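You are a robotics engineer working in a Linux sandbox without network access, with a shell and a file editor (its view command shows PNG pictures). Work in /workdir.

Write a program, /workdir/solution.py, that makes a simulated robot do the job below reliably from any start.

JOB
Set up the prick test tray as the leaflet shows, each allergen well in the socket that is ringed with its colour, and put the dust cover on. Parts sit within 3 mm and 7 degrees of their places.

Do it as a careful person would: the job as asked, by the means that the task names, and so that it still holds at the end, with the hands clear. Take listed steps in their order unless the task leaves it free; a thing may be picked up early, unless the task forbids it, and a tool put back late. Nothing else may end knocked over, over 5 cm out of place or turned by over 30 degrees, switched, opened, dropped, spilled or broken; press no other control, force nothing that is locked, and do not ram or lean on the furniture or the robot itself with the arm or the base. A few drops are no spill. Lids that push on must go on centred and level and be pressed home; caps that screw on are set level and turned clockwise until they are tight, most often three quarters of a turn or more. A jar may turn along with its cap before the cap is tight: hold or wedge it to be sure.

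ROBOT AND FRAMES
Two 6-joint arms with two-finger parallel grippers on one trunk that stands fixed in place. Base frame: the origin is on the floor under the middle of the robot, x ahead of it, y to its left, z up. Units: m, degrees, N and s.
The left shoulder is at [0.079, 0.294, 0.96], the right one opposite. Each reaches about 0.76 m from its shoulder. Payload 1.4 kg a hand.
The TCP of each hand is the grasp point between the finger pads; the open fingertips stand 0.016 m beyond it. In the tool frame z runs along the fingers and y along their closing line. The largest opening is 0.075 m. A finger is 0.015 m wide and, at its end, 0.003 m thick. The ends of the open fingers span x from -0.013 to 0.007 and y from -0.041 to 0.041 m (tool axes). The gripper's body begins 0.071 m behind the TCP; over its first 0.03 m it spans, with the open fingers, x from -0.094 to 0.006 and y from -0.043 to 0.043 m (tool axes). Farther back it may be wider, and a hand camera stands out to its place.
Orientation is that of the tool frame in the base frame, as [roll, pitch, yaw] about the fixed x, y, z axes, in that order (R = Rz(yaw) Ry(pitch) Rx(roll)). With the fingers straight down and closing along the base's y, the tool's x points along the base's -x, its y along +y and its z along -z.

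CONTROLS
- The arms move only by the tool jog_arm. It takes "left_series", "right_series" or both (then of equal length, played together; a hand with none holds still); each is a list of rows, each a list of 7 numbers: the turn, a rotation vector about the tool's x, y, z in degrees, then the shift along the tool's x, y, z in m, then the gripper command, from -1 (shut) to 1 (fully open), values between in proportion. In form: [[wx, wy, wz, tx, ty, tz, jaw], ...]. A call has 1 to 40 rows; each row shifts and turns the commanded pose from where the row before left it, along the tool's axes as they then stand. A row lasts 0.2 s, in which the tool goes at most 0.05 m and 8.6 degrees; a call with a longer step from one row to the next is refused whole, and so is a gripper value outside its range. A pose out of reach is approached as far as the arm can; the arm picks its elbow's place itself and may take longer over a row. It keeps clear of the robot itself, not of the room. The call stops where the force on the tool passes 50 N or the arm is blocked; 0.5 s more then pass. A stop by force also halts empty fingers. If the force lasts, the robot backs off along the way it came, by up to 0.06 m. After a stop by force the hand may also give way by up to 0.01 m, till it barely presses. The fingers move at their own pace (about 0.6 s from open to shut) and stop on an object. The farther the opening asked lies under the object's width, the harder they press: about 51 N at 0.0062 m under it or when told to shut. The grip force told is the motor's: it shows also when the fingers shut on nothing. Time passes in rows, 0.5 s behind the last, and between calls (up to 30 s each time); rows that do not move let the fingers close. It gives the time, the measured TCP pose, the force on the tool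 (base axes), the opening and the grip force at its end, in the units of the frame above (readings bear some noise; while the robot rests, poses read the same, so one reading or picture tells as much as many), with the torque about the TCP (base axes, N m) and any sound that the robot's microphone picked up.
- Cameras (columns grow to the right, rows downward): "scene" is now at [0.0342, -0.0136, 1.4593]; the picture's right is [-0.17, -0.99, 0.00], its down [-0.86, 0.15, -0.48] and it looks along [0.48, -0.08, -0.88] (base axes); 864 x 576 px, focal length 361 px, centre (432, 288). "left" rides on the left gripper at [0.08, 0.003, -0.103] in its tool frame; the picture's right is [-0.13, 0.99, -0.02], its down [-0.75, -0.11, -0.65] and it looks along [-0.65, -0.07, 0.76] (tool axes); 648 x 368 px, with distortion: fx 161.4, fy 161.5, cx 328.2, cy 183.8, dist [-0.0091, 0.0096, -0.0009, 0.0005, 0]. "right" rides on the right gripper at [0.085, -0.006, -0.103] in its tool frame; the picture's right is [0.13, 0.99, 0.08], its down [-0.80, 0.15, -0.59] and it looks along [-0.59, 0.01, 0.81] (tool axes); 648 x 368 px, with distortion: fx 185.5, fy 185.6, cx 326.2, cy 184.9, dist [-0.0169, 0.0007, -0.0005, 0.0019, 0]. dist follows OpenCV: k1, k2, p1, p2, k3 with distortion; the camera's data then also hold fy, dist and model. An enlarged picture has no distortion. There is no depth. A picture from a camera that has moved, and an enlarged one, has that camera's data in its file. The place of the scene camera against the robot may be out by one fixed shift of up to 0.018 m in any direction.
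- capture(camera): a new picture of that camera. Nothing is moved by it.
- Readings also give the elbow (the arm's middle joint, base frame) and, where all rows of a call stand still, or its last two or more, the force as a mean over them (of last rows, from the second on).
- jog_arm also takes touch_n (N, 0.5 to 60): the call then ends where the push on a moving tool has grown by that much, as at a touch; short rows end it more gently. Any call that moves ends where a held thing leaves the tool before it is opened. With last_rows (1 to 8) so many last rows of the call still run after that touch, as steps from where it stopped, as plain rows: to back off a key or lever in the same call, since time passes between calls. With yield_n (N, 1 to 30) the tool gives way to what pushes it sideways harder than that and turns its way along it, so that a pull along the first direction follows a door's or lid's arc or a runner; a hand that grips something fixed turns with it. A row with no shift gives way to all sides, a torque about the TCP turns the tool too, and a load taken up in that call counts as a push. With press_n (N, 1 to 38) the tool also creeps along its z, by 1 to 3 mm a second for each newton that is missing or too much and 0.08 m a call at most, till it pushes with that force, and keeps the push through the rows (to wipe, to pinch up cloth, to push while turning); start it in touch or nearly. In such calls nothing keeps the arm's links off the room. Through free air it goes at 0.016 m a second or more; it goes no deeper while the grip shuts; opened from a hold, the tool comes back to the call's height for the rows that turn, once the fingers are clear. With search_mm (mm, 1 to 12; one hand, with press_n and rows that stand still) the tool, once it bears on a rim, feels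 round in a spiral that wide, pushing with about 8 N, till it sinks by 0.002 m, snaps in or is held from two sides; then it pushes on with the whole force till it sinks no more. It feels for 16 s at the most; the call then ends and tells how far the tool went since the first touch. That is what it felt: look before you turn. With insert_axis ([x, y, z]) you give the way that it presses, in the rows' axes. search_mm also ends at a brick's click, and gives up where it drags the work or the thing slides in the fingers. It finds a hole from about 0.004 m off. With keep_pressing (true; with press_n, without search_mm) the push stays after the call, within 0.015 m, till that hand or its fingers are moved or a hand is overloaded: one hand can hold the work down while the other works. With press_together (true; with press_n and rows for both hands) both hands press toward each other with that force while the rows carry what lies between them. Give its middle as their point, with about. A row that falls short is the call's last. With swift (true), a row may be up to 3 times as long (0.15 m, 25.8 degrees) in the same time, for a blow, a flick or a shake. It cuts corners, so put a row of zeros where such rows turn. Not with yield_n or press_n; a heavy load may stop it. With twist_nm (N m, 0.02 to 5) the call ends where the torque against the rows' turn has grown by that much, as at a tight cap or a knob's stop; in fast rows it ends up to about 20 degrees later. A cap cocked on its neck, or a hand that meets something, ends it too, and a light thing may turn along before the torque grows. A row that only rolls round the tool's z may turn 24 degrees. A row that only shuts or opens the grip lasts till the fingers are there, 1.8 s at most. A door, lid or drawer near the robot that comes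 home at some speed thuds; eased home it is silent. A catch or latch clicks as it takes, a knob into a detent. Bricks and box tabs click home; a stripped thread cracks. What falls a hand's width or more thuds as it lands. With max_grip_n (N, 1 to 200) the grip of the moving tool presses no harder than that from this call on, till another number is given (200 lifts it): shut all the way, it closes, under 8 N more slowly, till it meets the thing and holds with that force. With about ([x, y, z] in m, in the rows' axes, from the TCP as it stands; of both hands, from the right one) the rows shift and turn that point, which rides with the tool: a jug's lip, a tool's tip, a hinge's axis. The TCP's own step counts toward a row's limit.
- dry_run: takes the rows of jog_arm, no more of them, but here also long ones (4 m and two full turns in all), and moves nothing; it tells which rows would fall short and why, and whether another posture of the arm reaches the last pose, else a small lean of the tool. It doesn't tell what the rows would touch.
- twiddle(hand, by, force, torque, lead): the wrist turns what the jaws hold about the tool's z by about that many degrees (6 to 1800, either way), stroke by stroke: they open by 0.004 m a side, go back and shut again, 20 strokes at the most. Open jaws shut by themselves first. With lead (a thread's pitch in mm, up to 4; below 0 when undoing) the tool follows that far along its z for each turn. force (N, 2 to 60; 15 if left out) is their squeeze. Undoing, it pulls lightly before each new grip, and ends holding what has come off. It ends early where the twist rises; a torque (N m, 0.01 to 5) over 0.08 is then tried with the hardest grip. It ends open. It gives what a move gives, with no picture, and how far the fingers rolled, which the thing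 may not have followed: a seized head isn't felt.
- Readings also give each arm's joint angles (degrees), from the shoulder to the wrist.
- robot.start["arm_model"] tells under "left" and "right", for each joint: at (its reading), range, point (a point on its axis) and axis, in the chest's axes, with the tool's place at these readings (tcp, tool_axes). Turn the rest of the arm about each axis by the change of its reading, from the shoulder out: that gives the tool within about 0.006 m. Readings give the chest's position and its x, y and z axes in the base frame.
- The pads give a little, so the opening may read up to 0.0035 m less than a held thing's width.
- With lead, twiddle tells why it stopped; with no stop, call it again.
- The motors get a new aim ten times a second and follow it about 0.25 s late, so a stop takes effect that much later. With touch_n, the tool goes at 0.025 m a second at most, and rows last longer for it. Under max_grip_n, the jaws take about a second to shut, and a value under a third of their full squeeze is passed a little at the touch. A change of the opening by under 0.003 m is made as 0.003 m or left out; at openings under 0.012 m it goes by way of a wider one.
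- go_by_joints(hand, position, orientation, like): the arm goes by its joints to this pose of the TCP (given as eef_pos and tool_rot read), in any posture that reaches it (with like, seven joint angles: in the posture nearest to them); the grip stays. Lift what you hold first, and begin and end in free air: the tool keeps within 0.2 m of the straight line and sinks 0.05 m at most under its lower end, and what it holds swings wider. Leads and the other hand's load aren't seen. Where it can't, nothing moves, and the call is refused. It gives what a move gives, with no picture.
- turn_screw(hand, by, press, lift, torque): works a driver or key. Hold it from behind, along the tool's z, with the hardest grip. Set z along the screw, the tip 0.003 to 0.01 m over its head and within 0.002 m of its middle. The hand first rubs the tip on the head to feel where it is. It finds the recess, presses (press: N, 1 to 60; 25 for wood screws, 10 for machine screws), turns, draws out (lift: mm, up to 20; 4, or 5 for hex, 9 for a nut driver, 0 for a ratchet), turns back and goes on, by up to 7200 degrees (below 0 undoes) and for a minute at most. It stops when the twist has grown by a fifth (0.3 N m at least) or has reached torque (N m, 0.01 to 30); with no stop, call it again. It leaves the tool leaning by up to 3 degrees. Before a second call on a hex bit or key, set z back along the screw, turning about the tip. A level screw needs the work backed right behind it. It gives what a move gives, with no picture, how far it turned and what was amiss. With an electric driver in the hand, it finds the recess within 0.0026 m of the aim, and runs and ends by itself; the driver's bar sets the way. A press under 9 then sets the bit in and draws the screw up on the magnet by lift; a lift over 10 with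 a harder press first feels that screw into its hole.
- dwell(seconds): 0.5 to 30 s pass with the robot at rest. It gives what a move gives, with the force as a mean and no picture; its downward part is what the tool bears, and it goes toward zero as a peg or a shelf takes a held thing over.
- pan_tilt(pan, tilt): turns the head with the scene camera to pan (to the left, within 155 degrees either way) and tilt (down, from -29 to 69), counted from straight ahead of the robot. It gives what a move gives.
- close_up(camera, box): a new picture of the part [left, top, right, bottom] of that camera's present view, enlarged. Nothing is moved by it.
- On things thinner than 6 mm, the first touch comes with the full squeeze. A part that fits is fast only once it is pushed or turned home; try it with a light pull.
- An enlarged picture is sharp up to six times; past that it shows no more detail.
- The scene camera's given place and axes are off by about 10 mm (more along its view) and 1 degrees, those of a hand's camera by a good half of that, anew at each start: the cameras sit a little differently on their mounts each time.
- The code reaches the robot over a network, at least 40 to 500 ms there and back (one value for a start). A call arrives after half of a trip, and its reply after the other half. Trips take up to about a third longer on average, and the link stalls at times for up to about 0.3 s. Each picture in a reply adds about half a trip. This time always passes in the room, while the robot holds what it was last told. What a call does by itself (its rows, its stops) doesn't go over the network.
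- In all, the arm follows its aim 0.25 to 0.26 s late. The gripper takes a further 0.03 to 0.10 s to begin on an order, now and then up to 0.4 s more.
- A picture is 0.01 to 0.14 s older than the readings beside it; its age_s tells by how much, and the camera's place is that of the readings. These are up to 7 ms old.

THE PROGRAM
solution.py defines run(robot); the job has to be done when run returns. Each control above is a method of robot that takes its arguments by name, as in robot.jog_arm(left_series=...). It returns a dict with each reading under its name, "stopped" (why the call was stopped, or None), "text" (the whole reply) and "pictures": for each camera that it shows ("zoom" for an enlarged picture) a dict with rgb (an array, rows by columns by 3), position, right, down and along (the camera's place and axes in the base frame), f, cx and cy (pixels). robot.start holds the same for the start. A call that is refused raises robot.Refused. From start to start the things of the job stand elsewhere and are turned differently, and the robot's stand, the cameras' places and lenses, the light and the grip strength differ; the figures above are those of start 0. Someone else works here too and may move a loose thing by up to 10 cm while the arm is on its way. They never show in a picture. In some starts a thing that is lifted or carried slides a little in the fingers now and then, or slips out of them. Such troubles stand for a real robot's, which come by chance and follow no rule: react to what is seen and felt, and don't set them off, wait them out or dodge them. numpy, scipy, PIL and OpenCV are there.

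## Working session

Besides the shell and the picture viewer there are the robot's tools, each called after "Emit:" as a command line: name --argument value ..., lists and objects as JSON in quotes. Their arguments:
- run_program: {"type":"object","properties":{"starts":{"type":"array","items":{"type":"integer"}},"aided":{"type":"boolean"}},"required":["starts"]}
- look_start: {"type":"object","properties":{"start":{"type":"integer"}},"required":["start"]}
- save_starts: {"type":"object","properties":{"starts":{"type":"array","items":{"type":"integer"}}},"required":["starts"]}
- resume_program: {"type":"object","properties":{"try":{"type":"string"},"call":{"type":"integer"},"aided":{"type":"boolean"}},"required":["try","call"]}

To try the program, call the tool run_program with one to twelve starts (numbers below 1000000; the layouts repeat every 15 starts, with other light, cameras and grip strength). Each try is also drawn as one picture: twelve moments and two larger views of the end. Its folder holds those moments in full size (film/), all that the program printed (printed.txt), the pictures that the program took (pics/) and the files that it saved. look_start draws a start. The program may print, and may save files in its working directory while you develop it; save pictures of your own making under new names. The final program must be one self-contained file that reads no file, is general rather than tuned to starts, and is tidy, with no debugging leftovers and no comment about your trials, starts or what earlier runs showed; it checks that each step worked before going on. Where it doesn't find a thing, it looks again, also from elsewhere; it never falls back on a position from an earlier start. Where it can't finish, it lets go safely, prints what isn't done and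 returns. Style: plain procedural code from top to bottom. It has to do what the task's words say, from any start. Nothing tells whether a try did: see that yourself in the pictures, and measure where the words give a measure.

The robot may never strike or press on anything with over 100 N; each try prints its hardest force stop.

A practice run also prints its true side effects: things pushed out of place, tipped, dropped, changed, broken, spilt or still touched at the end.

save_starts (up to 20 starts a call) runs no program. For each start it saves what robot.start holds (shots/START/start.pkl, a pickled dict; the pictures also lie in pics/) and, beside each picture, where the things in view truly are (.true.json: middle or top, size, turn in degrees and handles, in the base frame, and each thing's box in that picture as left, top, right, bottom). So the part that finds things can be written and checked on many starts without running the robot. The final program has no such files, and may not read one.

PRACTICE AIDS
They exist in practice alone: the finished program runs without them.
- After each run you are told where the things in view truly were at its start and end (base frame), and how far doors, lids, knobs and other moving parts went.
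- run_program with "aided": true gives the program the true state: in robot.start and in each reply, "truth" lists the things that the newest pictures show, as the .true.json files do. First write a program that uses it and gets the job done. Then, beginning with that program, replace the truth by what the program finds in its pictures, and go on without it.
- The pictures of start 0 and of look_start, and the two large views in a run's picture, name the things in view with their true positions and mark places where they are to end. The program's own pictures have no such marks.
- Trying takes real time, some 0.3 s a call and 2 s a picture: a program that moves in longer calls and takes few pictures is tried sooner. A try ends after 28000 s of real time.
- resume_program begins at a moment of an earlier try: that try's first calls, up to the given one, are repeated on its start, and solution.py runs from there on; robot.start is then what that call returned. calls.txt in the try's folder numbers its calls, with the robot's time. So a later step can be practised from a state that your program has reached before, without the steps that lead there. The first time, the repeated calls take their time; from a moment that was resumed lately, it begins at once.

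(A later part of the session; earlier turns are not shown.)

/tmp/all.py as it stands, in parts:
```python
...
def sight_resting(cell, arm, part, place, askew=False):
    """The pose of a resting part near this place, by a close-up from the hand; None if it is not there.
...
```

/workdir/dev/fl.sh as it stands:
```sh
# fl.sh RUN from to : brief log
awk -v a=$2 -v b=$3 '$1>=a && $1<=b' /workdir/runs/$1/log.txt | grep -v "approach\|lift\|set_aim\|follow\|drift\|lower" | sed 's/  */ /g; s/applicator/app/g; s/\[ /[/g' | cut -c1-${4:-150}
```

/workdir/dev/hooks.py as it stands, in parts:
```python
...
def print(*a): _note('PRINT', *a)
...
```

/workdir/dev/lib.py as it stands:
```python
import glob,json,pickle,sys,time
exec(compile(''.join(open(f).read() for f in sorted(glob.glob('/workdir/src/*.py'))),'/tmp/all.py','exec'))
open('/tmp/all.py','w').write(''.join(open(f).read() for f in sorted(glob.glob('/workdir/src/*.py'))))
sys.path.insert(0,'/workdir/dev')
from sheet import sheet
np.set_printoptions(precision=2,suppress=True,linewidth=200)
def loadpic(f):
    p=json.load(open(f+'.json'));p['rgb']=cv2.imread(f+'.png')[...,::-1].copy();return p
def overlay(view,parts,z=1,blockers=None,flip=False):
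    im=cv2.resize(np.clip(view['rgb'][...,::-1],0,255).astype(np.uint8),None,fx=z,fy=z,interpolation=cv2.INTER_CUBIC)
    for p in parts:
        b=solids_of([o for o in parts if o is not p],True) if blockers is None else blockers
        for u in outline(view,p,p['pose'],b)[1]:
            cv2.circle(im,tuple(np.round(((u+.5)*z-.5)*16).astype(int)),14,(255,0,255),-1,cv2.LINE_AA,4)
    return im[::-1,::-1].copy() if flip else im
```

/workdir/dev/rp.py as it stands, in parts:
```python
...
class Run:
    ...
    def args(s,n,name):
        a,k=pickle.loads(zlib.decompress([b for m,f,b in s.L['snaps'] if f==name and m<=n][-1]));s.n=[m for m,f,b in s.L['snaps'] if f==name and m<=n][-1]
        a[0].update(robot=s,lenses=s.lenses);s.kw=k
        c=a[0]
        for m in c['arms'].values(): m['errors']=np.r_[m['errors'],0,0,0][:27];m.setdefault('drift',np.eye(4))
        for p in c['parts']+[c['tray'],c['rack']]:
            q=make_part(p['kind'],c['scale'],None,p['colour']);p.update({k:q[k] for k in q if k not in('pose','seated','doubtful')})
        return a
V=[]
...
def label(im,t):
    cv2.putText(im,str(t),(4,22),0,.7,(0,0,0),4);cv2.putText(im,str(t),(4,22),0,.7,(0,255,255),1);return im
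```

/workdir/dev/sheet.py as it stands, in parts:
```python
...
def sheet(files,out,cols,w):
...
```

Emit:
run_program --starts '[2,3,7,8,10,12,13,14]' --aided true

```text
start 2: the program ran to its end; ended at 1371 s after 625 calls; force stops 0; side effects: none; picture: runs/023_start2/film.png
truly, at the start (base frame, m): allergen well middle [0.26, 0.299, 0.765], turned 144.0 degrees; allergen well middle [0.368, 0.259, 0.773], turned -112.0 degrees; allergen well middle [0.49, 0.202, 0.773], turned 15.0 degrees; allergen well middle [0.564, 0.076, 0.773], turned 172.0 degrees; allergen well middle [0.425, 0.262, 0.773], turned 37.0 degrees; allergen well middle [0.543, 0.175, 0.773], turned 13.0 degrees; allergen well middle [0.269, -0.073, 0.773], turned -18.0 degrees; allergen well middle [0.533, 0.258, 0.773], turned 173.0 degrees; allergen well middle [0.3, 0.287, 0.773], turned -138.0 degrees; allergen well middle [0.343, 0.138, 0.773], turned 25.0 degrees; guide plate middle [0.352, 0.01, 0.78], turned 91.0 degrees; twin applicator middle [0.347, -0.145, 0.782], turned 177.0 degrees; twin applicator middle [0.382, -0.147, 0.782], turned 177.0 degrees; twin applicator middle [0.418, -0.149, 0.782], turned 177.0 degrees; twin applicator middle [0.453, -0.15, 0.782], turned -1.0 degrees; twin applicator middle [0.489, -0.152, 0.782], turned 177.0 degrees
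truly, at the end (base frame, m): allergen well middle [0.508, 0.072, 0.779], turned 153.0 degrees; allergen well middle [0.507, 0.036, 0.779], turned -18.0 degrees; allergen well middle [0.503, -0.035, 0.779], turned 100.0 degrees; allergen well middle [0.501, -0.071, 0.779], turned 33.0 degrees; allergen well middle [0.468, 0.073, 0.779], turned -119.0 degrees; allergen well middle [0.466, 0.038, 0.779], turned -30.0 degrees; allergen well middle [0.465, 0.002, 0.779], turned -139.0 degrees; allergen well middle [0.464, -0.033, 0.779], turned 101.0 degrees; allergen well middle [0.462, -0.069, 0.779], turned -9.0 degrees; guide plate middle [0.484, 0.001, 0.798], turned 88.0 degrees; twin applicator middle [0.486, 0.072, 0.8], turned 88.0 degrees; twin applicator middle [0.484, -0.034, 0.8], turned -93.0 degrees; twin applicator middle [0.482, -0.072, 0.8], turned -93.0 degrees; twin applicator middle [0.485, 0.037, 0.8], turned 86.0 degrees; twin applicator middle [0.484, 0.0, 0.8], turned -91.0 degrees; dust cover middle [0.486, 0.001, 0.81], turned 87.0 degrees
['brown well: it slipped out of the fingers', 'brown well: it does not lie as it was seen', 'brown well: it does not lie as it was seen', 'black well: it does not lie as it was seen', 'plate: it slipped out of the fingers', 'applicator: it slipped out of the fingers', 'The tray is set up and covered.'] calls 625 real 1444 cpu 163 MB 298

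start 3: the program ran to its end; ended at 1275 s after 545 calls; force stops 0; side effects: pt tip2 was dropped, not set down; picture: runs/023_start3/film.png
truly, at the start (base frame, m): allergen well middle [0.312, 0.325, 0.748], turned -96.0 degrees; allergen well middle [0.579, 0.049, 0.756], turned -89.0 degrees; allergen well middle [0.281, 0.185, 0.748], turned -68.0 degrees; allergen well middle [0.55, 0.206, 0.756], turned 2.0 degrees; allergen well middle [0.265, -0.08, 0.748], turned -37.0 degrees; allergen well middle [0.289, 0.282, 0.748], turned 68.0 degrees; allergen well middle [0.281, 0.121, 0.748], turned -118.0 degrees; allergen well middle [0.304, 0.097, 0.756], turned 153.0 degrees; allergen well middle [0.331, 0.186, 0.756], turned 43.0 degrees; allergen well middle [0.369, 0.208, 0.756], turned 115.0 degrees; guide plate middle [0.366, 0.039, 0.762], turned 70.0 degrees; twin applicator middle [0.364, -0.115, 0.765], turned 175.0 degrees; twin applicator middle [0.397, -0.119, 0.765], turned 175.0 degrees; twin applicator middle [0.431, -0.122, 0.765], turned 175.0 degrees; twin applicator middle [0.464, -0.125, 0.765], turned 175.0 degrees; twin applicator middle [0.498, -0.128, 0.765], turned 173.0 degrees
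truly, at the end (base frame, m): allergen well middle [0.525, 0.083, 0.761], turned 1.0 degrees; allergen well middle [0.519, 0.017, 0.761], turned -80.0 degrees; allergen well middle [0.516, -0.017, 0.761], turned 164.0 degrees; allergen well middle [0.513, -0.051, 0.761], turned -64.0 degrees; allergen well middle [0.488, 0.087, 0.761], turned -102.0 degrees; allergen well middle [0.485, 0.054, 0.761], turned 134.0 degrees; allergen well middle [0.482, 0.019, 0.761], turned 167.0 degrees; allergen well middle [0.479, -0.013, 0.761], turned 89.0 degrees; allergen well middle [0.476, -0.047, 0.761], turned 126.0 degrees; guide plate middle [0.5, 0.019, 0.779], turned 85.0 degrees; twin applicator middle [0.5, 0.019, 0.781], turned -95.0 degrees; twin applicator middle [0.502, 0.053, 0.781], turned 85.0 degrees; twin applicator middle [0.507, 0.085, 0.781], turned 86.0 degrees; twin applicator middle [0.494, -0.05, 0.781], turned -97.0 degrees; twin applicator middle [0.497, -0.015, 0.781], turned -96.0 degrees; dust cover middle [0.501, 0.019, 0.791], turned 85.0 degrees
['orange well: it slipped out of the fingers', 'blue well: it slid in the fingers', 'blue well: it slid in the fingers', 'plate: it slipped out of the fingers', 'applicator: it slipped out of the fingers', 'cover: it slipped out of the fingers', 'The tray is set up and covered.'] calls 545 real 1268 cpu 99 MB 269

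start 7: the program ran to its end; ended at 1038 s after 518 calls; force stops 0; side effects: none; picture: runs/023_start7/film.png
truly, at the start (base frame, m): allergen well middle [0.221, 0.031, 0.773], turned -24.0 degrees; allergen well middle [0.312, 0.105, 0.773], turned 58.0 degrees; allergen well middle [0.506, 0.116, 0.773], turned -90.0 degrees; allergen well middle [0.305, 0.256, 0.766], turned -101.0 degrees; allergen well middle [0.426, 0.06, 0.773], turned 51.0 degrees; allergen well middle [0.28, 0.22, 0.773], turned 147.0 degrees; allergen well middle [0.476, 0.13, 0.773], turned -29.0 degrees; allergen well middle [0.428, 0.109, 0.773], turned 63.0 degrees; allergen well middle [0.549, 0.208, 0.766], turned 156.0 degrees; allergen well middle [0.316, 0.167, 0.773], turned 151.0 degrees; guide plate middle [0.277, -0.042, 0.78], turned 81.0 degrees; twin applicator middle [0.266, -0.188, 0.782], turned 171.0 degrees; twin applicator middle [0.299, -0.193, 0.782], turned 171.0 degrees; twin applicator middle [0.332, -0.199, 0.782], turned 171.0 degrees; twin applicator middle [0.366, -0.204, 0.782], turned 171.0 degrees; twin applicator middle [0.399, -0.209, 0.782], turned 171.0 degrees
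truly, at the end (base frame, m): allergen well middle [0.441, -0.001, 0.779], turned 106.0 degrees; allergen well middle [0.435, -0.034, 0.779], turned 73.0 degrees; allergen well middle [0.43, -0.067, 0.779], turned -70.0 degrees; allergen well middle [0.424, -0.101, 0.779], turned 90.0 degrees; allergen well middle [0.419, -0.134, 0.779], turned 45.0 degrees; allergen well middle [0.404, 0.005, 0.779], turned 126.0 degrees; allergen well middle [0.398, -0.028, 0.779], turned -30.0 degrees; allergen well middle [0.393, -0.062, 0.779], turned 74.0 degrees; allergen well middle [0.388, -0.095, 0.779], turned 82.0 degrees; allergen well middle [0.382, -0.128, 0.779], turned 151.0 degrees; guide plate middle [0.41, -0.065, 0.797], turned 81.0 degrees; twin applicator middle [0.406, -0.099, 0.799], turned -100.0 degrees; twin applicator middle [0.417, -0.031, 0.799], turned -99.0 degrees; twin applicator middle [0.422, 0.003, 0.799], turned -100.0 degrees; twin applicator middle [0.412, -0.064, 0.799], turned 83.0 degrees; twin applicator middle [0.399, -0.131, 0.799], turned -100.0 degrees
['green well: it slipped out of the fingers', 'white well: it slipped out of the fingers', 'applicator: it slid in the fingers', 'applicator: it slid in the fingers', 'applicator: it slipped out of the fingers', 'The tray is set up and covered.'] calls 518 real 1058 cpu 106 MB 257

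start 8: the program ran to its end; ended at 1561 s after 746 calls; force stops 0; side effects: none; picture: runs/023_start8/film.png
truly, at the start (base frame, m): allergen well middle [0.265, 0.182, 0.751], turned 51.0 degrees; allergen well middle [0.472, 0.443, 0.759], turned 24.0 degrees; allergen well middle [0.254, 0.417, 0.759], turned 105.0 degrees; allergen well middle [0.481, 0.337, 0.759], turned 54.0 degrees; allergen well middle [0.284, 0.112, 0.751], turned -86.0 degrees; allergen well middle [0.408, 0.343, 0.759], turned 105.0 degrees; allergen well middle [0.355, 0.358, 0.759], turned -39.0 degrees; allergen well middle [0.256, 0.308, 0.759], turned 0.0 degrees; allergen well middle [0.449, 0.385, 0.759], turned 59.0 degrees; allergen well middle [0.27, 0.267, 0.759], turned 19.0 degrees; guide plate middle [0.36, 0.181, 0.766], turned -77.0 degrees; twin applicator middle [0.417, 0.025, 0.768], turned -165.0 degrees; twin applicator middle [0.452, 0.034, 0.768], turned -165.0 degrees; twin applicator middle [0.486, 0.043, 0.768], turned -165.0 degrees; twin applicator middle [0.52, 0.053, 0.768], turned -165.0 degrees; twin applicator middle [0.555, 0.062, 0.768], turned -165.0 degrees
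truly, at the end (base frame, m): allergen well middle [0.505, 0.281, 0.765], turned -165.0 degrees; allergen well middle [0.514, 0.247, 0.765], turned -81.0 degrees; allergen well middle [0.523, 0.212, 0.765], turned -9.0 degrees; allergen well middle [0.532, 0.178, 0.765], turned 66.0 degrees; allergen well middle [0.542, 0.143, 0.765], turned -25.0 degrees; allergen well middle [0.467, 0.27, 0.765], turned -9.0 degrees; allergen well middle [0.476, 0.236, 0.765], turned 0.0 degrees; allergen well middle [0.485, 0.202, 0.765], turned 174.0 degrees; allergen well middle [0.495, 0.167, 0.765], turned 5.0 degrees; allergen well middle [0.504, 0.133, 0.765], turned 59.0 degrees; guide plate middle [0.504, 0.207, 0.783], turned 105.0 degrees; twin applicator middle [0.503, 0.208, 0.786], turned 106.0 degrees; twin applicator middle [0.495, 0.243, 0.786], turned 105.0 degrees; twin applicator middle [0.487, 0.277, 0.786], turned 105.0 degrees; twin applicator middle [0.523, 0.139, 0.786], turned 105.0 degrees; twin applicator middle [0.514, 0.174, 0.786], turned 106.0 degrees
['blue well: it slipped out of the fingers', 'pink well: it slipped out of the fingers', 'pink well: it does not lie as it was seen', 'pink well: it does not lie as it was seen', 'pink well: it does not lie as it was seen', 'pink well: it does not lie as it was seen', 'pink well: the fingers did not close on it', 'pink well: it does not lie as it was seen'] calls 746 real 1611 cpu 217 MB 297

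start 10: the program ran to its end; ended at 1549 s after 640 calls; force stops 0; side effects: none; picture: runs/023_start10/film.png
truly, at the start (base frame, m): allergen well middle [0.506, 0.017, 0.769], turned 60.0 degrees; allergen well middle [0.435, 0.217, 0.769], turned -93.0 degrees; allergen well middle [0.486, 0.191, 0.769], turned -101.0 degrees; allergen well middle [0.262, 0.268, 0.753], turned 179.0 degrees; allergen well middle [0.382, 0.13, 0.769], turned -49.0 degrees; allergen well middle [0.281, 0.181, 0.769], turned -111.0 degrees; allergen well middle [0.194, 0.008, 0.761], turned -102.0 degrees; allergen well middle [0.377, 0.226, 0.769], turned -37.0 degrees; allergen well middle [0.446, 0.149, 0.769], turned 100.0 degrees; allergen well middle [0.217, 0.218, 0.769], turned 105.0 degrees; guide plate middle [0.303, -0.028, 0.776], turned 97.0 degrees; twin applicator middle [0.317, -0.179, 0.778], turned -174.0 degrees; twin applicator middle [0.352, -0.175, 0.778], turned -174.0 degrees; twin applicator middle [0.387, -0.171, 0.778], turned 3.0 degrees; twin applicator middle [0.421, -0.168, 0.778], turned -174.0 degrees; twin applicator middle [0.456, -0.164, 0.778], turned -174.0 degrees
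truly, at the end (base frame, m): allergen well middle [0.44, 0.055, 0.775], turned -179.0 degrees; allergen well middle [0.443, 0.021, 0.775], turned -177.0 degrees; allergen well middle [0.448, -0.014, 0.775], turned 143.0 degrees; allergen well middle [0.451, -0.049, 0.775], turned 80.0 degrees; allergen well middle [0.455, -0.084, 0.775], turned -110.0 degrees; allergen well middle [0.402, 0.051, 0.775], turned -89.0 degrees; allergen well middle [0.405, 0.017, 0.775], turned 175.0 degrees; allergen well middle [0.409, -0.018, 0.775], turned 119.0 degrees; allergen well middle [0.412, -0.053, 0.775], turned 49.0 degrees; allergen well middle [0.416, -0.088, 0.775], turned 61.0 degrees; guide plate middle [0.428, -0.016, 0.793], turned 96.0 degrees; twin applicator middle [0.421, 0.053, 0.796], turned -85.0 degrees; twin applicator middle [0.422, 0.018, 0.796], turned -83.0 degrees; twin applicator middle [0.347, -0.096, 0.756], turned -164.0 degrees; twin applicator middle [0.434, -0.087, 0.796], turned -83.0 degrees; twin applicator middle [0.428, -0.016, 0.796], turned -84.0 degrees
['red well: it slipped out of the fingers', 'red well: it does not lie as it was seen', 'red well: it does not lie as it was seen', 'yellow well: it slipped out of the fingers', 'yellow well: it slid in the fingers', 'yellow well: it slid in the fingers', 'yellow well: it slid in the fingers', 'yellow well: it does not lie as it was seen'] calls 640 real 1709 cpu 225 MB 274

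start 12: the program ran to its end; ended at 1131 s after 538 calls; force stops 0; side effects: none; picture: runs/023_start12/film.png
truly, at the start (base frame, m): allergen well middle [0.536, 0.26, 0.774], turned 28.0 degrees; allergen well middle [0.342, 0.241, 0.774], turned 136.0 degrees; allergen well middle [0.53, 0.209, 0.774], turned -12.0 degrees; allergen well middle [0.281, 0.33, 0.766], turned 50.0 degrees; allergen well middle [0.271, 0.022, 0.766], turned -59.0 degrees; allergen well middle [0.602, 0.196, 0.774], turned 111.0 degrees; allergen well middle [0.578, 0.092, 0.774], turned -70.0 degrees; allergen well middle [0.312, 0.303, 0.774], turned -123.0 degrees; allergen well middle [0.584, 0.276, 0.774], turned -50.0 degrees; allergen well middle [0.285, -0.05, 0.774], turned -165.0 degrees; guide plate middle [0.357, 0.052, 0.781], turned 93.0 degrees; twin applicator middle [0.37, -0.089, 0.783], turned -2.0 degrees; twin applicator middle [0.404, -0.091, 0.783], turned 178.0 degrees; twin applicator middle [0.438, -0.092, 0.783], turned 178.0 degrees; twin applicator middle [0.473, -0.094, 0.783], turned 178.0 degrees; twin applicator middle [0.507, -0.095, 0.783], turned 178.0 degrees
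truly, at the end (base frame, m): allergen well middle [0.524, 0.122, 0.78], turned 119.0 degrees; allergen well middle [0.523, 0.087, 0.78], turned -34.0 degrees; allergen well middle [0.521, 0.053, 0.78], turned -159.0 degrees; allergen well middle [0.52, 0.018, 0.78], turned -132.0 degrees; allergen well middle [0.519, -0.016, 0.78], turned -24.0 degrees; allergen well middle [0.486, 0.123, 0.78], turned 23.0 degrees; allergen well middle [0.484, 0.089, 0.78], turned -30.0 degrees; allergen well middle [0.483, 0.054, 0.78], turned 105.0 degrees; allergen well middle [0.482, 0.02, 0.78], turned -69.0 degrees; allergen well middle [0.481, -0.014, 0.78], turned 167.0 degrees; guide plate middle [0.503, 0.054, 0.798], turned 87.0 degrees; twin applicator middle [0.505, 0.125, 0.8], turned -93.0 degrees; twin applicator middle [0.505, 0.089, 0.8], turned 88.0 degrees; twin applicator middle [0.5, 0.02, 0.8], turned 86.0 degrees; twin applicator middle [0.5, -0.015, 0.8], turned -92.0 degrees; twin applicator middle [0.501, 0.053, 0.8], turned -92.0 degrees
['red well: it slipped out of the fingers', 'red well: it does not lie as it was seen', 'black well: it slipped out of the fingers', 'applicator: it slipped out of the fingers', 'cover: it slipped out of the fingers', 'The tray is set up and covered.'] calls 538 real 1219 cpu 90 MB 261

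start 13: the program ran to its end; ended at 2356 s after 828 calls; force stops 0; side effects: none; picture: runs/023_start13/film.png
truly, at the start (base frame, m): allergen well middle [0.382, 0.147, 0.76], turned 19.0 degrees; allergen well middle [0.265, -0.222, 0.76], turned 80.0 degrees; allergen well middle [0.335, 0.088, 0.76], turned -130.0 degrees; allergen well middle [0.218, -0.076, 0.76], turned -179.0 degrees; allergen well middle [0.301, 0.169, 0.76], turned 103.0 degrees; allergen well middle [0.425, 0.212, 0.753], turned -132.0 degrees; allergen well middle [0.415, 0.12, 0.76], turned 108.0 degrees; allergen well middle [0.417, 0.07, 0.76], turned 117.0 degrees; allergen well middle [0.467, -0.231, 0.76], turned -6.0 degrees; allergen well middle [0.514, 0.078, 0.76], turned 45.0 degrees; guide plate middle [0.301, -0.076, 0.767], turned 80.0 degrees; twin applicator middle [0.302, -0.239, 0.77], turned -179.0 degrees; twin applicator middle [0.337, -0.238, 0.77], turned -179.0 degrees; twin applicator middle [0.371, -0.237, 0.77], turned -179.0 degrees; twin applicator middle [0.406, -0.236, 0.77], turned -179.0 degrees; twin applicator middle [0.44, -0.236, 0.77], turned -179.0 degrees
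truly, at the end (base frame, m): allergen well middle [0.442, -0.019, 0.766], turned -91.0 degrees; allergen well middle [0.443, -0.052, 0.766], turned 92.0 degrees; allergen well middle [0.445, -0.088, 0.766], turned -169.0 degrees; allergen well middle [0.445, -0.122, 0.766], turned 37.0 degrees; allergen well middle [0.394, -0.061, 0.772], turned -24.0 degrees; allergen well middle [0.425, 0.212, 0.753], turned -132.0 degrees; allergen well middle [0.415, 0.12, 0.76], turned 108.0 degrees; allergen well middle [0.417, 0.07, 0.76], turned 117.0 degrees; allergen well middle [0.467, -0.231, 0.76], turned -6.0 degrees; allergen well middle [0.514, 0.078, 0.76], turned 45.0 degrees; guide plate middle [0.301, -0.076, 0.767], turned 80.0 degrees; twin applicator middle [0.302, -0.239, 0.77], turned -179.0 degrees; twin applicator middle [0.337, -0.238, 0.77], turned -179.0 degrees; twin applicator middle [0.371, -0.237, 0.77], turned -179.0 degrees; twin applicator middle [0.406, -0.236, 0.77], turned -179.0 degrees; twin applicator middle [0.44, -0.236, 0.77], turned -179.0 degrees
['red well: it does not lie as it was seen', 'brown well: it slipped out of the fingers', 'brown well: it does not lie as it was seen', 'black well: it slipped out of the fingers', 'black well: it does not lie as it was seen', 'black well: it does not lie as it was seen', 'black well: it does not lie as it was seen', 'black well: it does not lie as it was seen'] calls 828 real 2439 cpu 769 MB 355

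start 14: the program ran to its end; ended at 1949 s after 851 calls; force stops 0; side effects: none; picture: runs/023_start14/film.png
truly, at the start (base frame, m): allergen well middle [0.547, 0.131, 0.774], turned -11.0 degrees; allergen well middle [0.397, 0.29, 0.774], turned -179.0 degrees; allergen well middle [0.416, 0.233, 0.774], turned 168.0 degrees; allergen well middle [0.291, -0.107, 0.774], turned 20.0 degrees; allergen well middle [0.315, 0.261, 0.774], turned 129.0 degrees; allergen well middle [0.475, 0.192, 0.774], turned 71.0 degrees; allergen well middle [0.239, 0.172, 0.774], turned -81.0 degrees; allergen well middle [0.258, 0.25, 0.774], turned 10.0 degrees; allergen well middle [0.495, 0.259, 0.774], turned 69.0 degrees; allergen well middle [0.438, 0.264, 0.774], turned -19.0 degrees; guide plate middle [0.351, 0.024, 0.781], turned 96.0 degrees; twin applicator middle [0.383, -0.14, 0.783], turned -169.0 degrees; twin applicator middle [0.418, -0.133, 0.783], turned -169.0 degrees; twin applicator middle [0.453, -0.126, 0.783], turned -169.0 degrees; twin applicator middle [0.489, -0.119, 0.783], turned -169.0 degrees; twin applicator middle [0.524, -0.112, 0.783], turned -169.0 degrees
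truly, at the end (base frame, m): allergen well middle [0.489, 0.111, 0.78], turned -107.0 degrees; allergen well middle [0.496, 0.077, 0.78], turned 97.0 degrees; allergen well middle [0.503, 0.041, 0.78], turned -162.0 degrees; allergen well middle [0.509, 0.006, 0.78], turned 90.0 degrees; allergen well middle [0.516, -0.03, 0.78], turned -1.0 degrees; allergen well middle [0.45, 0.104, 0.78], turned 110.0 degrees; allergen well middle [0.457, 0.069, 0.78], turned -155.0 degrees; allergen well middle [0.463, 0.033, 0.78], turned 35.0 degrees; allergen well middle [0.47, -0.002, 0.78], turned 79.0 degrees; guide plate middle [0.483, 0.037, 0.799], turned 101.0 degrees; twin applicator middle [0.471, 0.108, 0.801], turned 99.0 degrees; twin applicator middle [0.478, 0.073, 0.801], turned 101.0 degrees; twin applicator middle [0.49, 0.001, 0.801], turned -79.0 degrees; twin applicator middle [0.483, 0.037, 0.801], turned -79.0 degrees; twin applicator middle [0.496, -0.032, 0.801], turned -79.0 degrees; dust cover middle [0.483, 0.037, 0.812], turned 101.0 degrees
['green well: it slipped out of the fingers', 'white well: it slipped out of the fingers', 'white well: it does not lie as it was seen', 'white well: it does not lie as it was seen', 'white well: it does not lie as it was seen', 'white well: it does not lie as it was seen', 'white well: it does not lie as it was seen', 'white well: it does not lie as it was seen'] calls 851 real 2021 cpu 376 MB 360
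```

```bash
cd /workdir/dev; cp -r ../src src_023; cat > w1.py <<'E'
from rp import *
import re
ims=[];C=[]
for d in sys.argv[1:]:
    R=Run(d);L=R.L['lines'];o=[]
    for i,l in enumerate(L):
        if 'FAULT' in l and l.split()[2] not in('plate','applicator','cover'):
            m=[m for m in L[i:] if 'INSPECT' in m][0];n=int(m.split()[0]);k=[j for j,x in enumerate(L[i:]) if ' seated' in x or 'Not seated' in x][0]
            o.append('%s %d-%s bad%d'%(l.split()[2],n,L[i+k].split()[0],sum('does not lie' in x for x in L[i:i+k])))
            if o[-1].endswith('bad0'): continue
            a=R.args(n-1,'sight_resting');V.clear();r=sight_resting(*a,**R.kw);im=overlay(V[0],[dict(a[2],pose=a[3] if r is None else r)],1)
            h=300;im=cv2.resize(im,(int(im.shape[1]*h/im.shape[0]),h));x=max(0,im.shape[1]//2-210);q=np.zeros((h,420,3),np.uint8);im=im[:,x:x+420];q[:,:im.shape[1]]=im;ims.append(label(q,'%s:%d %s %s'%(d[9:],n,l.split()[2],'-' if r is None else m.split()[2][5:])))
    print(d[9:],o)
sheet(ims,'/tmp/a.png',4,360)
E
python3 w1.py 023_start{2,3,7,8,10,12,13,14}
```

```text
2 ['brown 96-193 bad2']
3 ['orange 134-182 bad0', 'blue 355-275 bad0']
7 ['green 113-133 bad0', 'white 200-201 bad0']
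8 ['blue 191-254 bad0', 'pink 288-369 bad6']
10 ['red 72-123 bad2', 'yellow 289-389 bad1']
12 ['red 78-106 bad1', 'black 196-197 bad0']
13 ['brown 143-214 bad1', 'black 271-828 bad21']
14 ['green 113-150 bad0', 'white 214-435 bad7']
```

View /tmp/a.png

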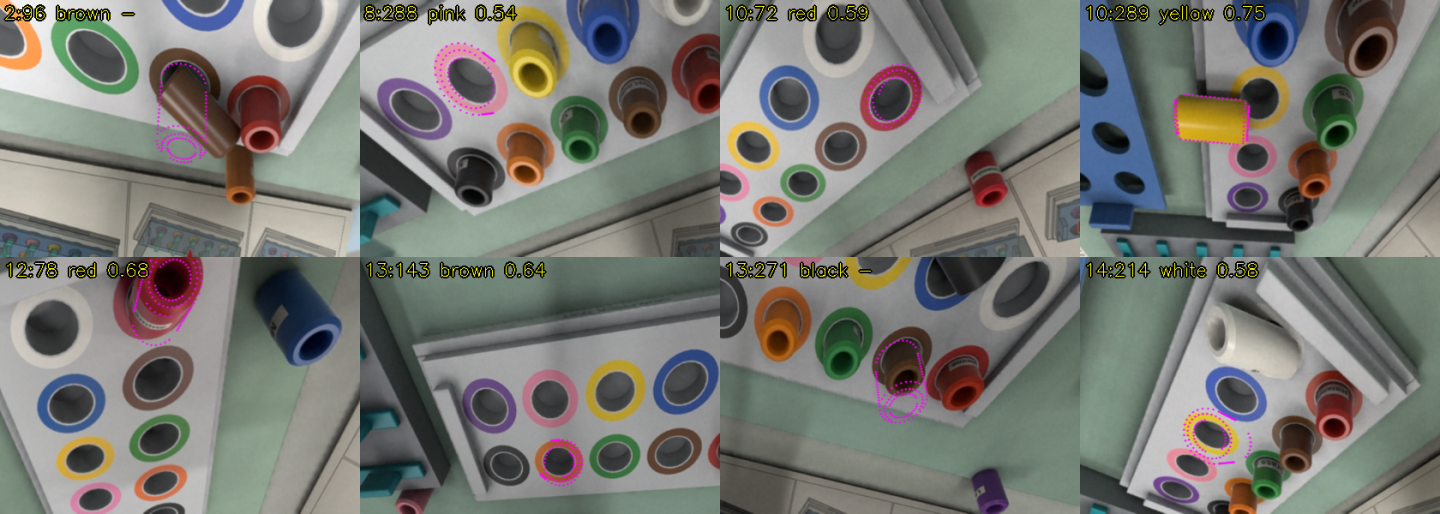

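```bash
cd /workdir/dev; f(){ sh fl.sh $1 $2 $3 200 | grep "INSP\|resting\|==" | sed 's/ t=.*//; s/\(INSPECT [^ ]*\) \[[^]]*\]/\1/' | head -$4; }; f 023_start13 272 400 12; echo; f 023_start14 215 435 22 | grep -v ==; echo; f 023_start2 97 190 9 | grep -v ==
```

```text
 282 INSPECT well=0.59 None right [398.3 -58.7 768.1] t90 TRUE [394. -61. 772.] t90
 285 INSPECT well=0.00 None right [227.8 -75.6 746.8] t89 TRUE [394. -61. 772.] t90
 298 INSPECT well=0.62 right [441.6 -151. 769.1] t135 TRUE [445. -122. 766.] t0
 298 == black right -77/6>90/35 w19 c2.3 stopover t115 5.68
 302 resting well=0.57 [-0.8 5.6 3.8 -19.6 -146.5 82.4]
 307 INSPECT well=0.60 right [433.4 -155.2 786.2] t26 TRUE [445. -122. 766.] t0
 307 == black right 10/37>-72/10 w19 c0.0 0.10
 311 resting well=0.51 None
 316 INSPECT well=0.63 right [443.4 -166.8 796.1] t152 TRUE [445. -122. 766.] t0
 316 == black left -102/40>45/-16 w19 c2.3 stopover t104 6.20
 322 resting well=0.39 None
 329 INSPECT well=0.66 right [432.2 -166.9 806.3] t25 TRUE [445. -122. 766.] t0

 218 resting well=0.27 None
 223 INSPECT well=0.61 left [440.8 58. 843.7] t43 TRUE [443. 102. 786.] t56
 227 resting well=0.40 None
 232 INSPECT well=0.63 left [438.3 54.7 832.4] t27 TRUE [443. 102. 786.] t56
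 236 resting well=0.36 None
 241 INSPECT well=0.57 left [439.4 59.5 837.3] t48 TRUE [443. 102. 786.] t56
 247 resting well=0.42 None
 252 INSPECT well=0.57 right [492.8 39.5 805.7] t37 TRUE [502. 41. 780.] t0
 257 INSPECT well=0.61 None left [492.8 39.5 805.7] t37 TRUE [502. 41. 780.] t0
 268 INSPECT well=0.80 None left [449.5 101.6 790.1] t89 TRUE [443. 102. 786.] t56
 271 INSPECT well=0.47 None left [413.7 96.4 799.1] t0 TRUE [443. 102. 786.] t56
 288 INSPECT well=0.65 left [500.2 -106.7 790.8] t31 TRUE [517. -30. 780.] t0
 293 INSPECT well=0.49 None right [500.2 -106.7 790.8] t31 TRUE [517. -30. 780.] t0
 298 INSPECT well=0.42 None left [411.3 247.6 776.9] t0 TRUE [438. 264. 774.] t0
 309 INSPECT well=0.80 None right [210.2 136.1 759.9] t89 TRUE [240. 172. 774.] t0
 314 INSPECT well=0.61 None left [225.9 257.2 767.9] t90 TRUE [258. 250. 774.] t0
 323 INSPECT well=0.51 None left [491.3 135.9 790.1] t89 TRUE [489. 111. 780.] t0
 326 INSPECT well=0.44 left [444.4 152.4 811.1] t94 TRUE [443. 102. 786.] t56
 329 INSPECT well=0.52 left [449.2 111.5 826.9] t47 TRUE [443. 102. 786.] t56

 119 INSPECT well=0.54 right [494.1 23.8 791.6] t139 TRUE [512. 44. 785.] t70
 123 resting well=0.57 [8. -2.1 12.3 -115.1 108.8 77.4]
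 128 INSPECT well=0.49 right [495.9 22.5 809. ] t90 TRUE [512. 44. 785.] t70
 134 resting well=0.53 [9.7 19.7 -15. 1.6 -1.1 -3.7]
 139 INSPECT well=0.81 left [508.1 44. 787.8] t69 TRUE [512. 44. 785.] t70
 143 resting well=0.76 [-1.6 -1.9 1.6 0.2 -0.1 -0.2]
```

```bash
cd /workdir; wc -l dev/src/*.py 2>/dev/null || wc -l src/*.py; ls dev
```

```text
   78 src/10_base.py
  143 src/20_shapes.py
  162 src/30_vision.py
   58 src/40_kinematics.py
   81 src/42_room.py
  137 src/44_motion.py
  291 src/50_survey.py
  173 src/60_calibrate.py
  200 src/70_plan.py
  109 src/75_sight.py
  158 src/80_handle.py
   75 src/85_find.py
  107 src/90_run.py
 1772 total
a1.py
a2.py
a3.py
a4.py
a5.py
a6.py
a7.py
ap.py
b1.py
body.py
build.sh
c1.py
c2.py
c3.py
c4.py
c5.py
c6.py
c7.py
e1.py
e2.py
e3.py
e4.py
ed.py
ends.py
exp1.py
exp2.py
exp3.py
exp4.py
exp5.py
f1.py
f2.py
f3.py
fault.py
fl.sh
g1.py
g2.py
g3.py
g4.py
g5.py
hooks.py
j1.py
j2.py
j3.py
kin.py
lib.py
mock.py
oor.py
pl.py
plan.py
probe_body.py
rp.py
s1.py
s2.py
s3.py
s4.py
s5.py
sheet.py
show.py
src_016
src_018
src_019
src_021
src_023
st.py
t1.py
t2.py
t3.py
t4.py
t5.py
t6.py
t7.py
t8.py
t9.py
teal.py
v0.py
w1.py
```

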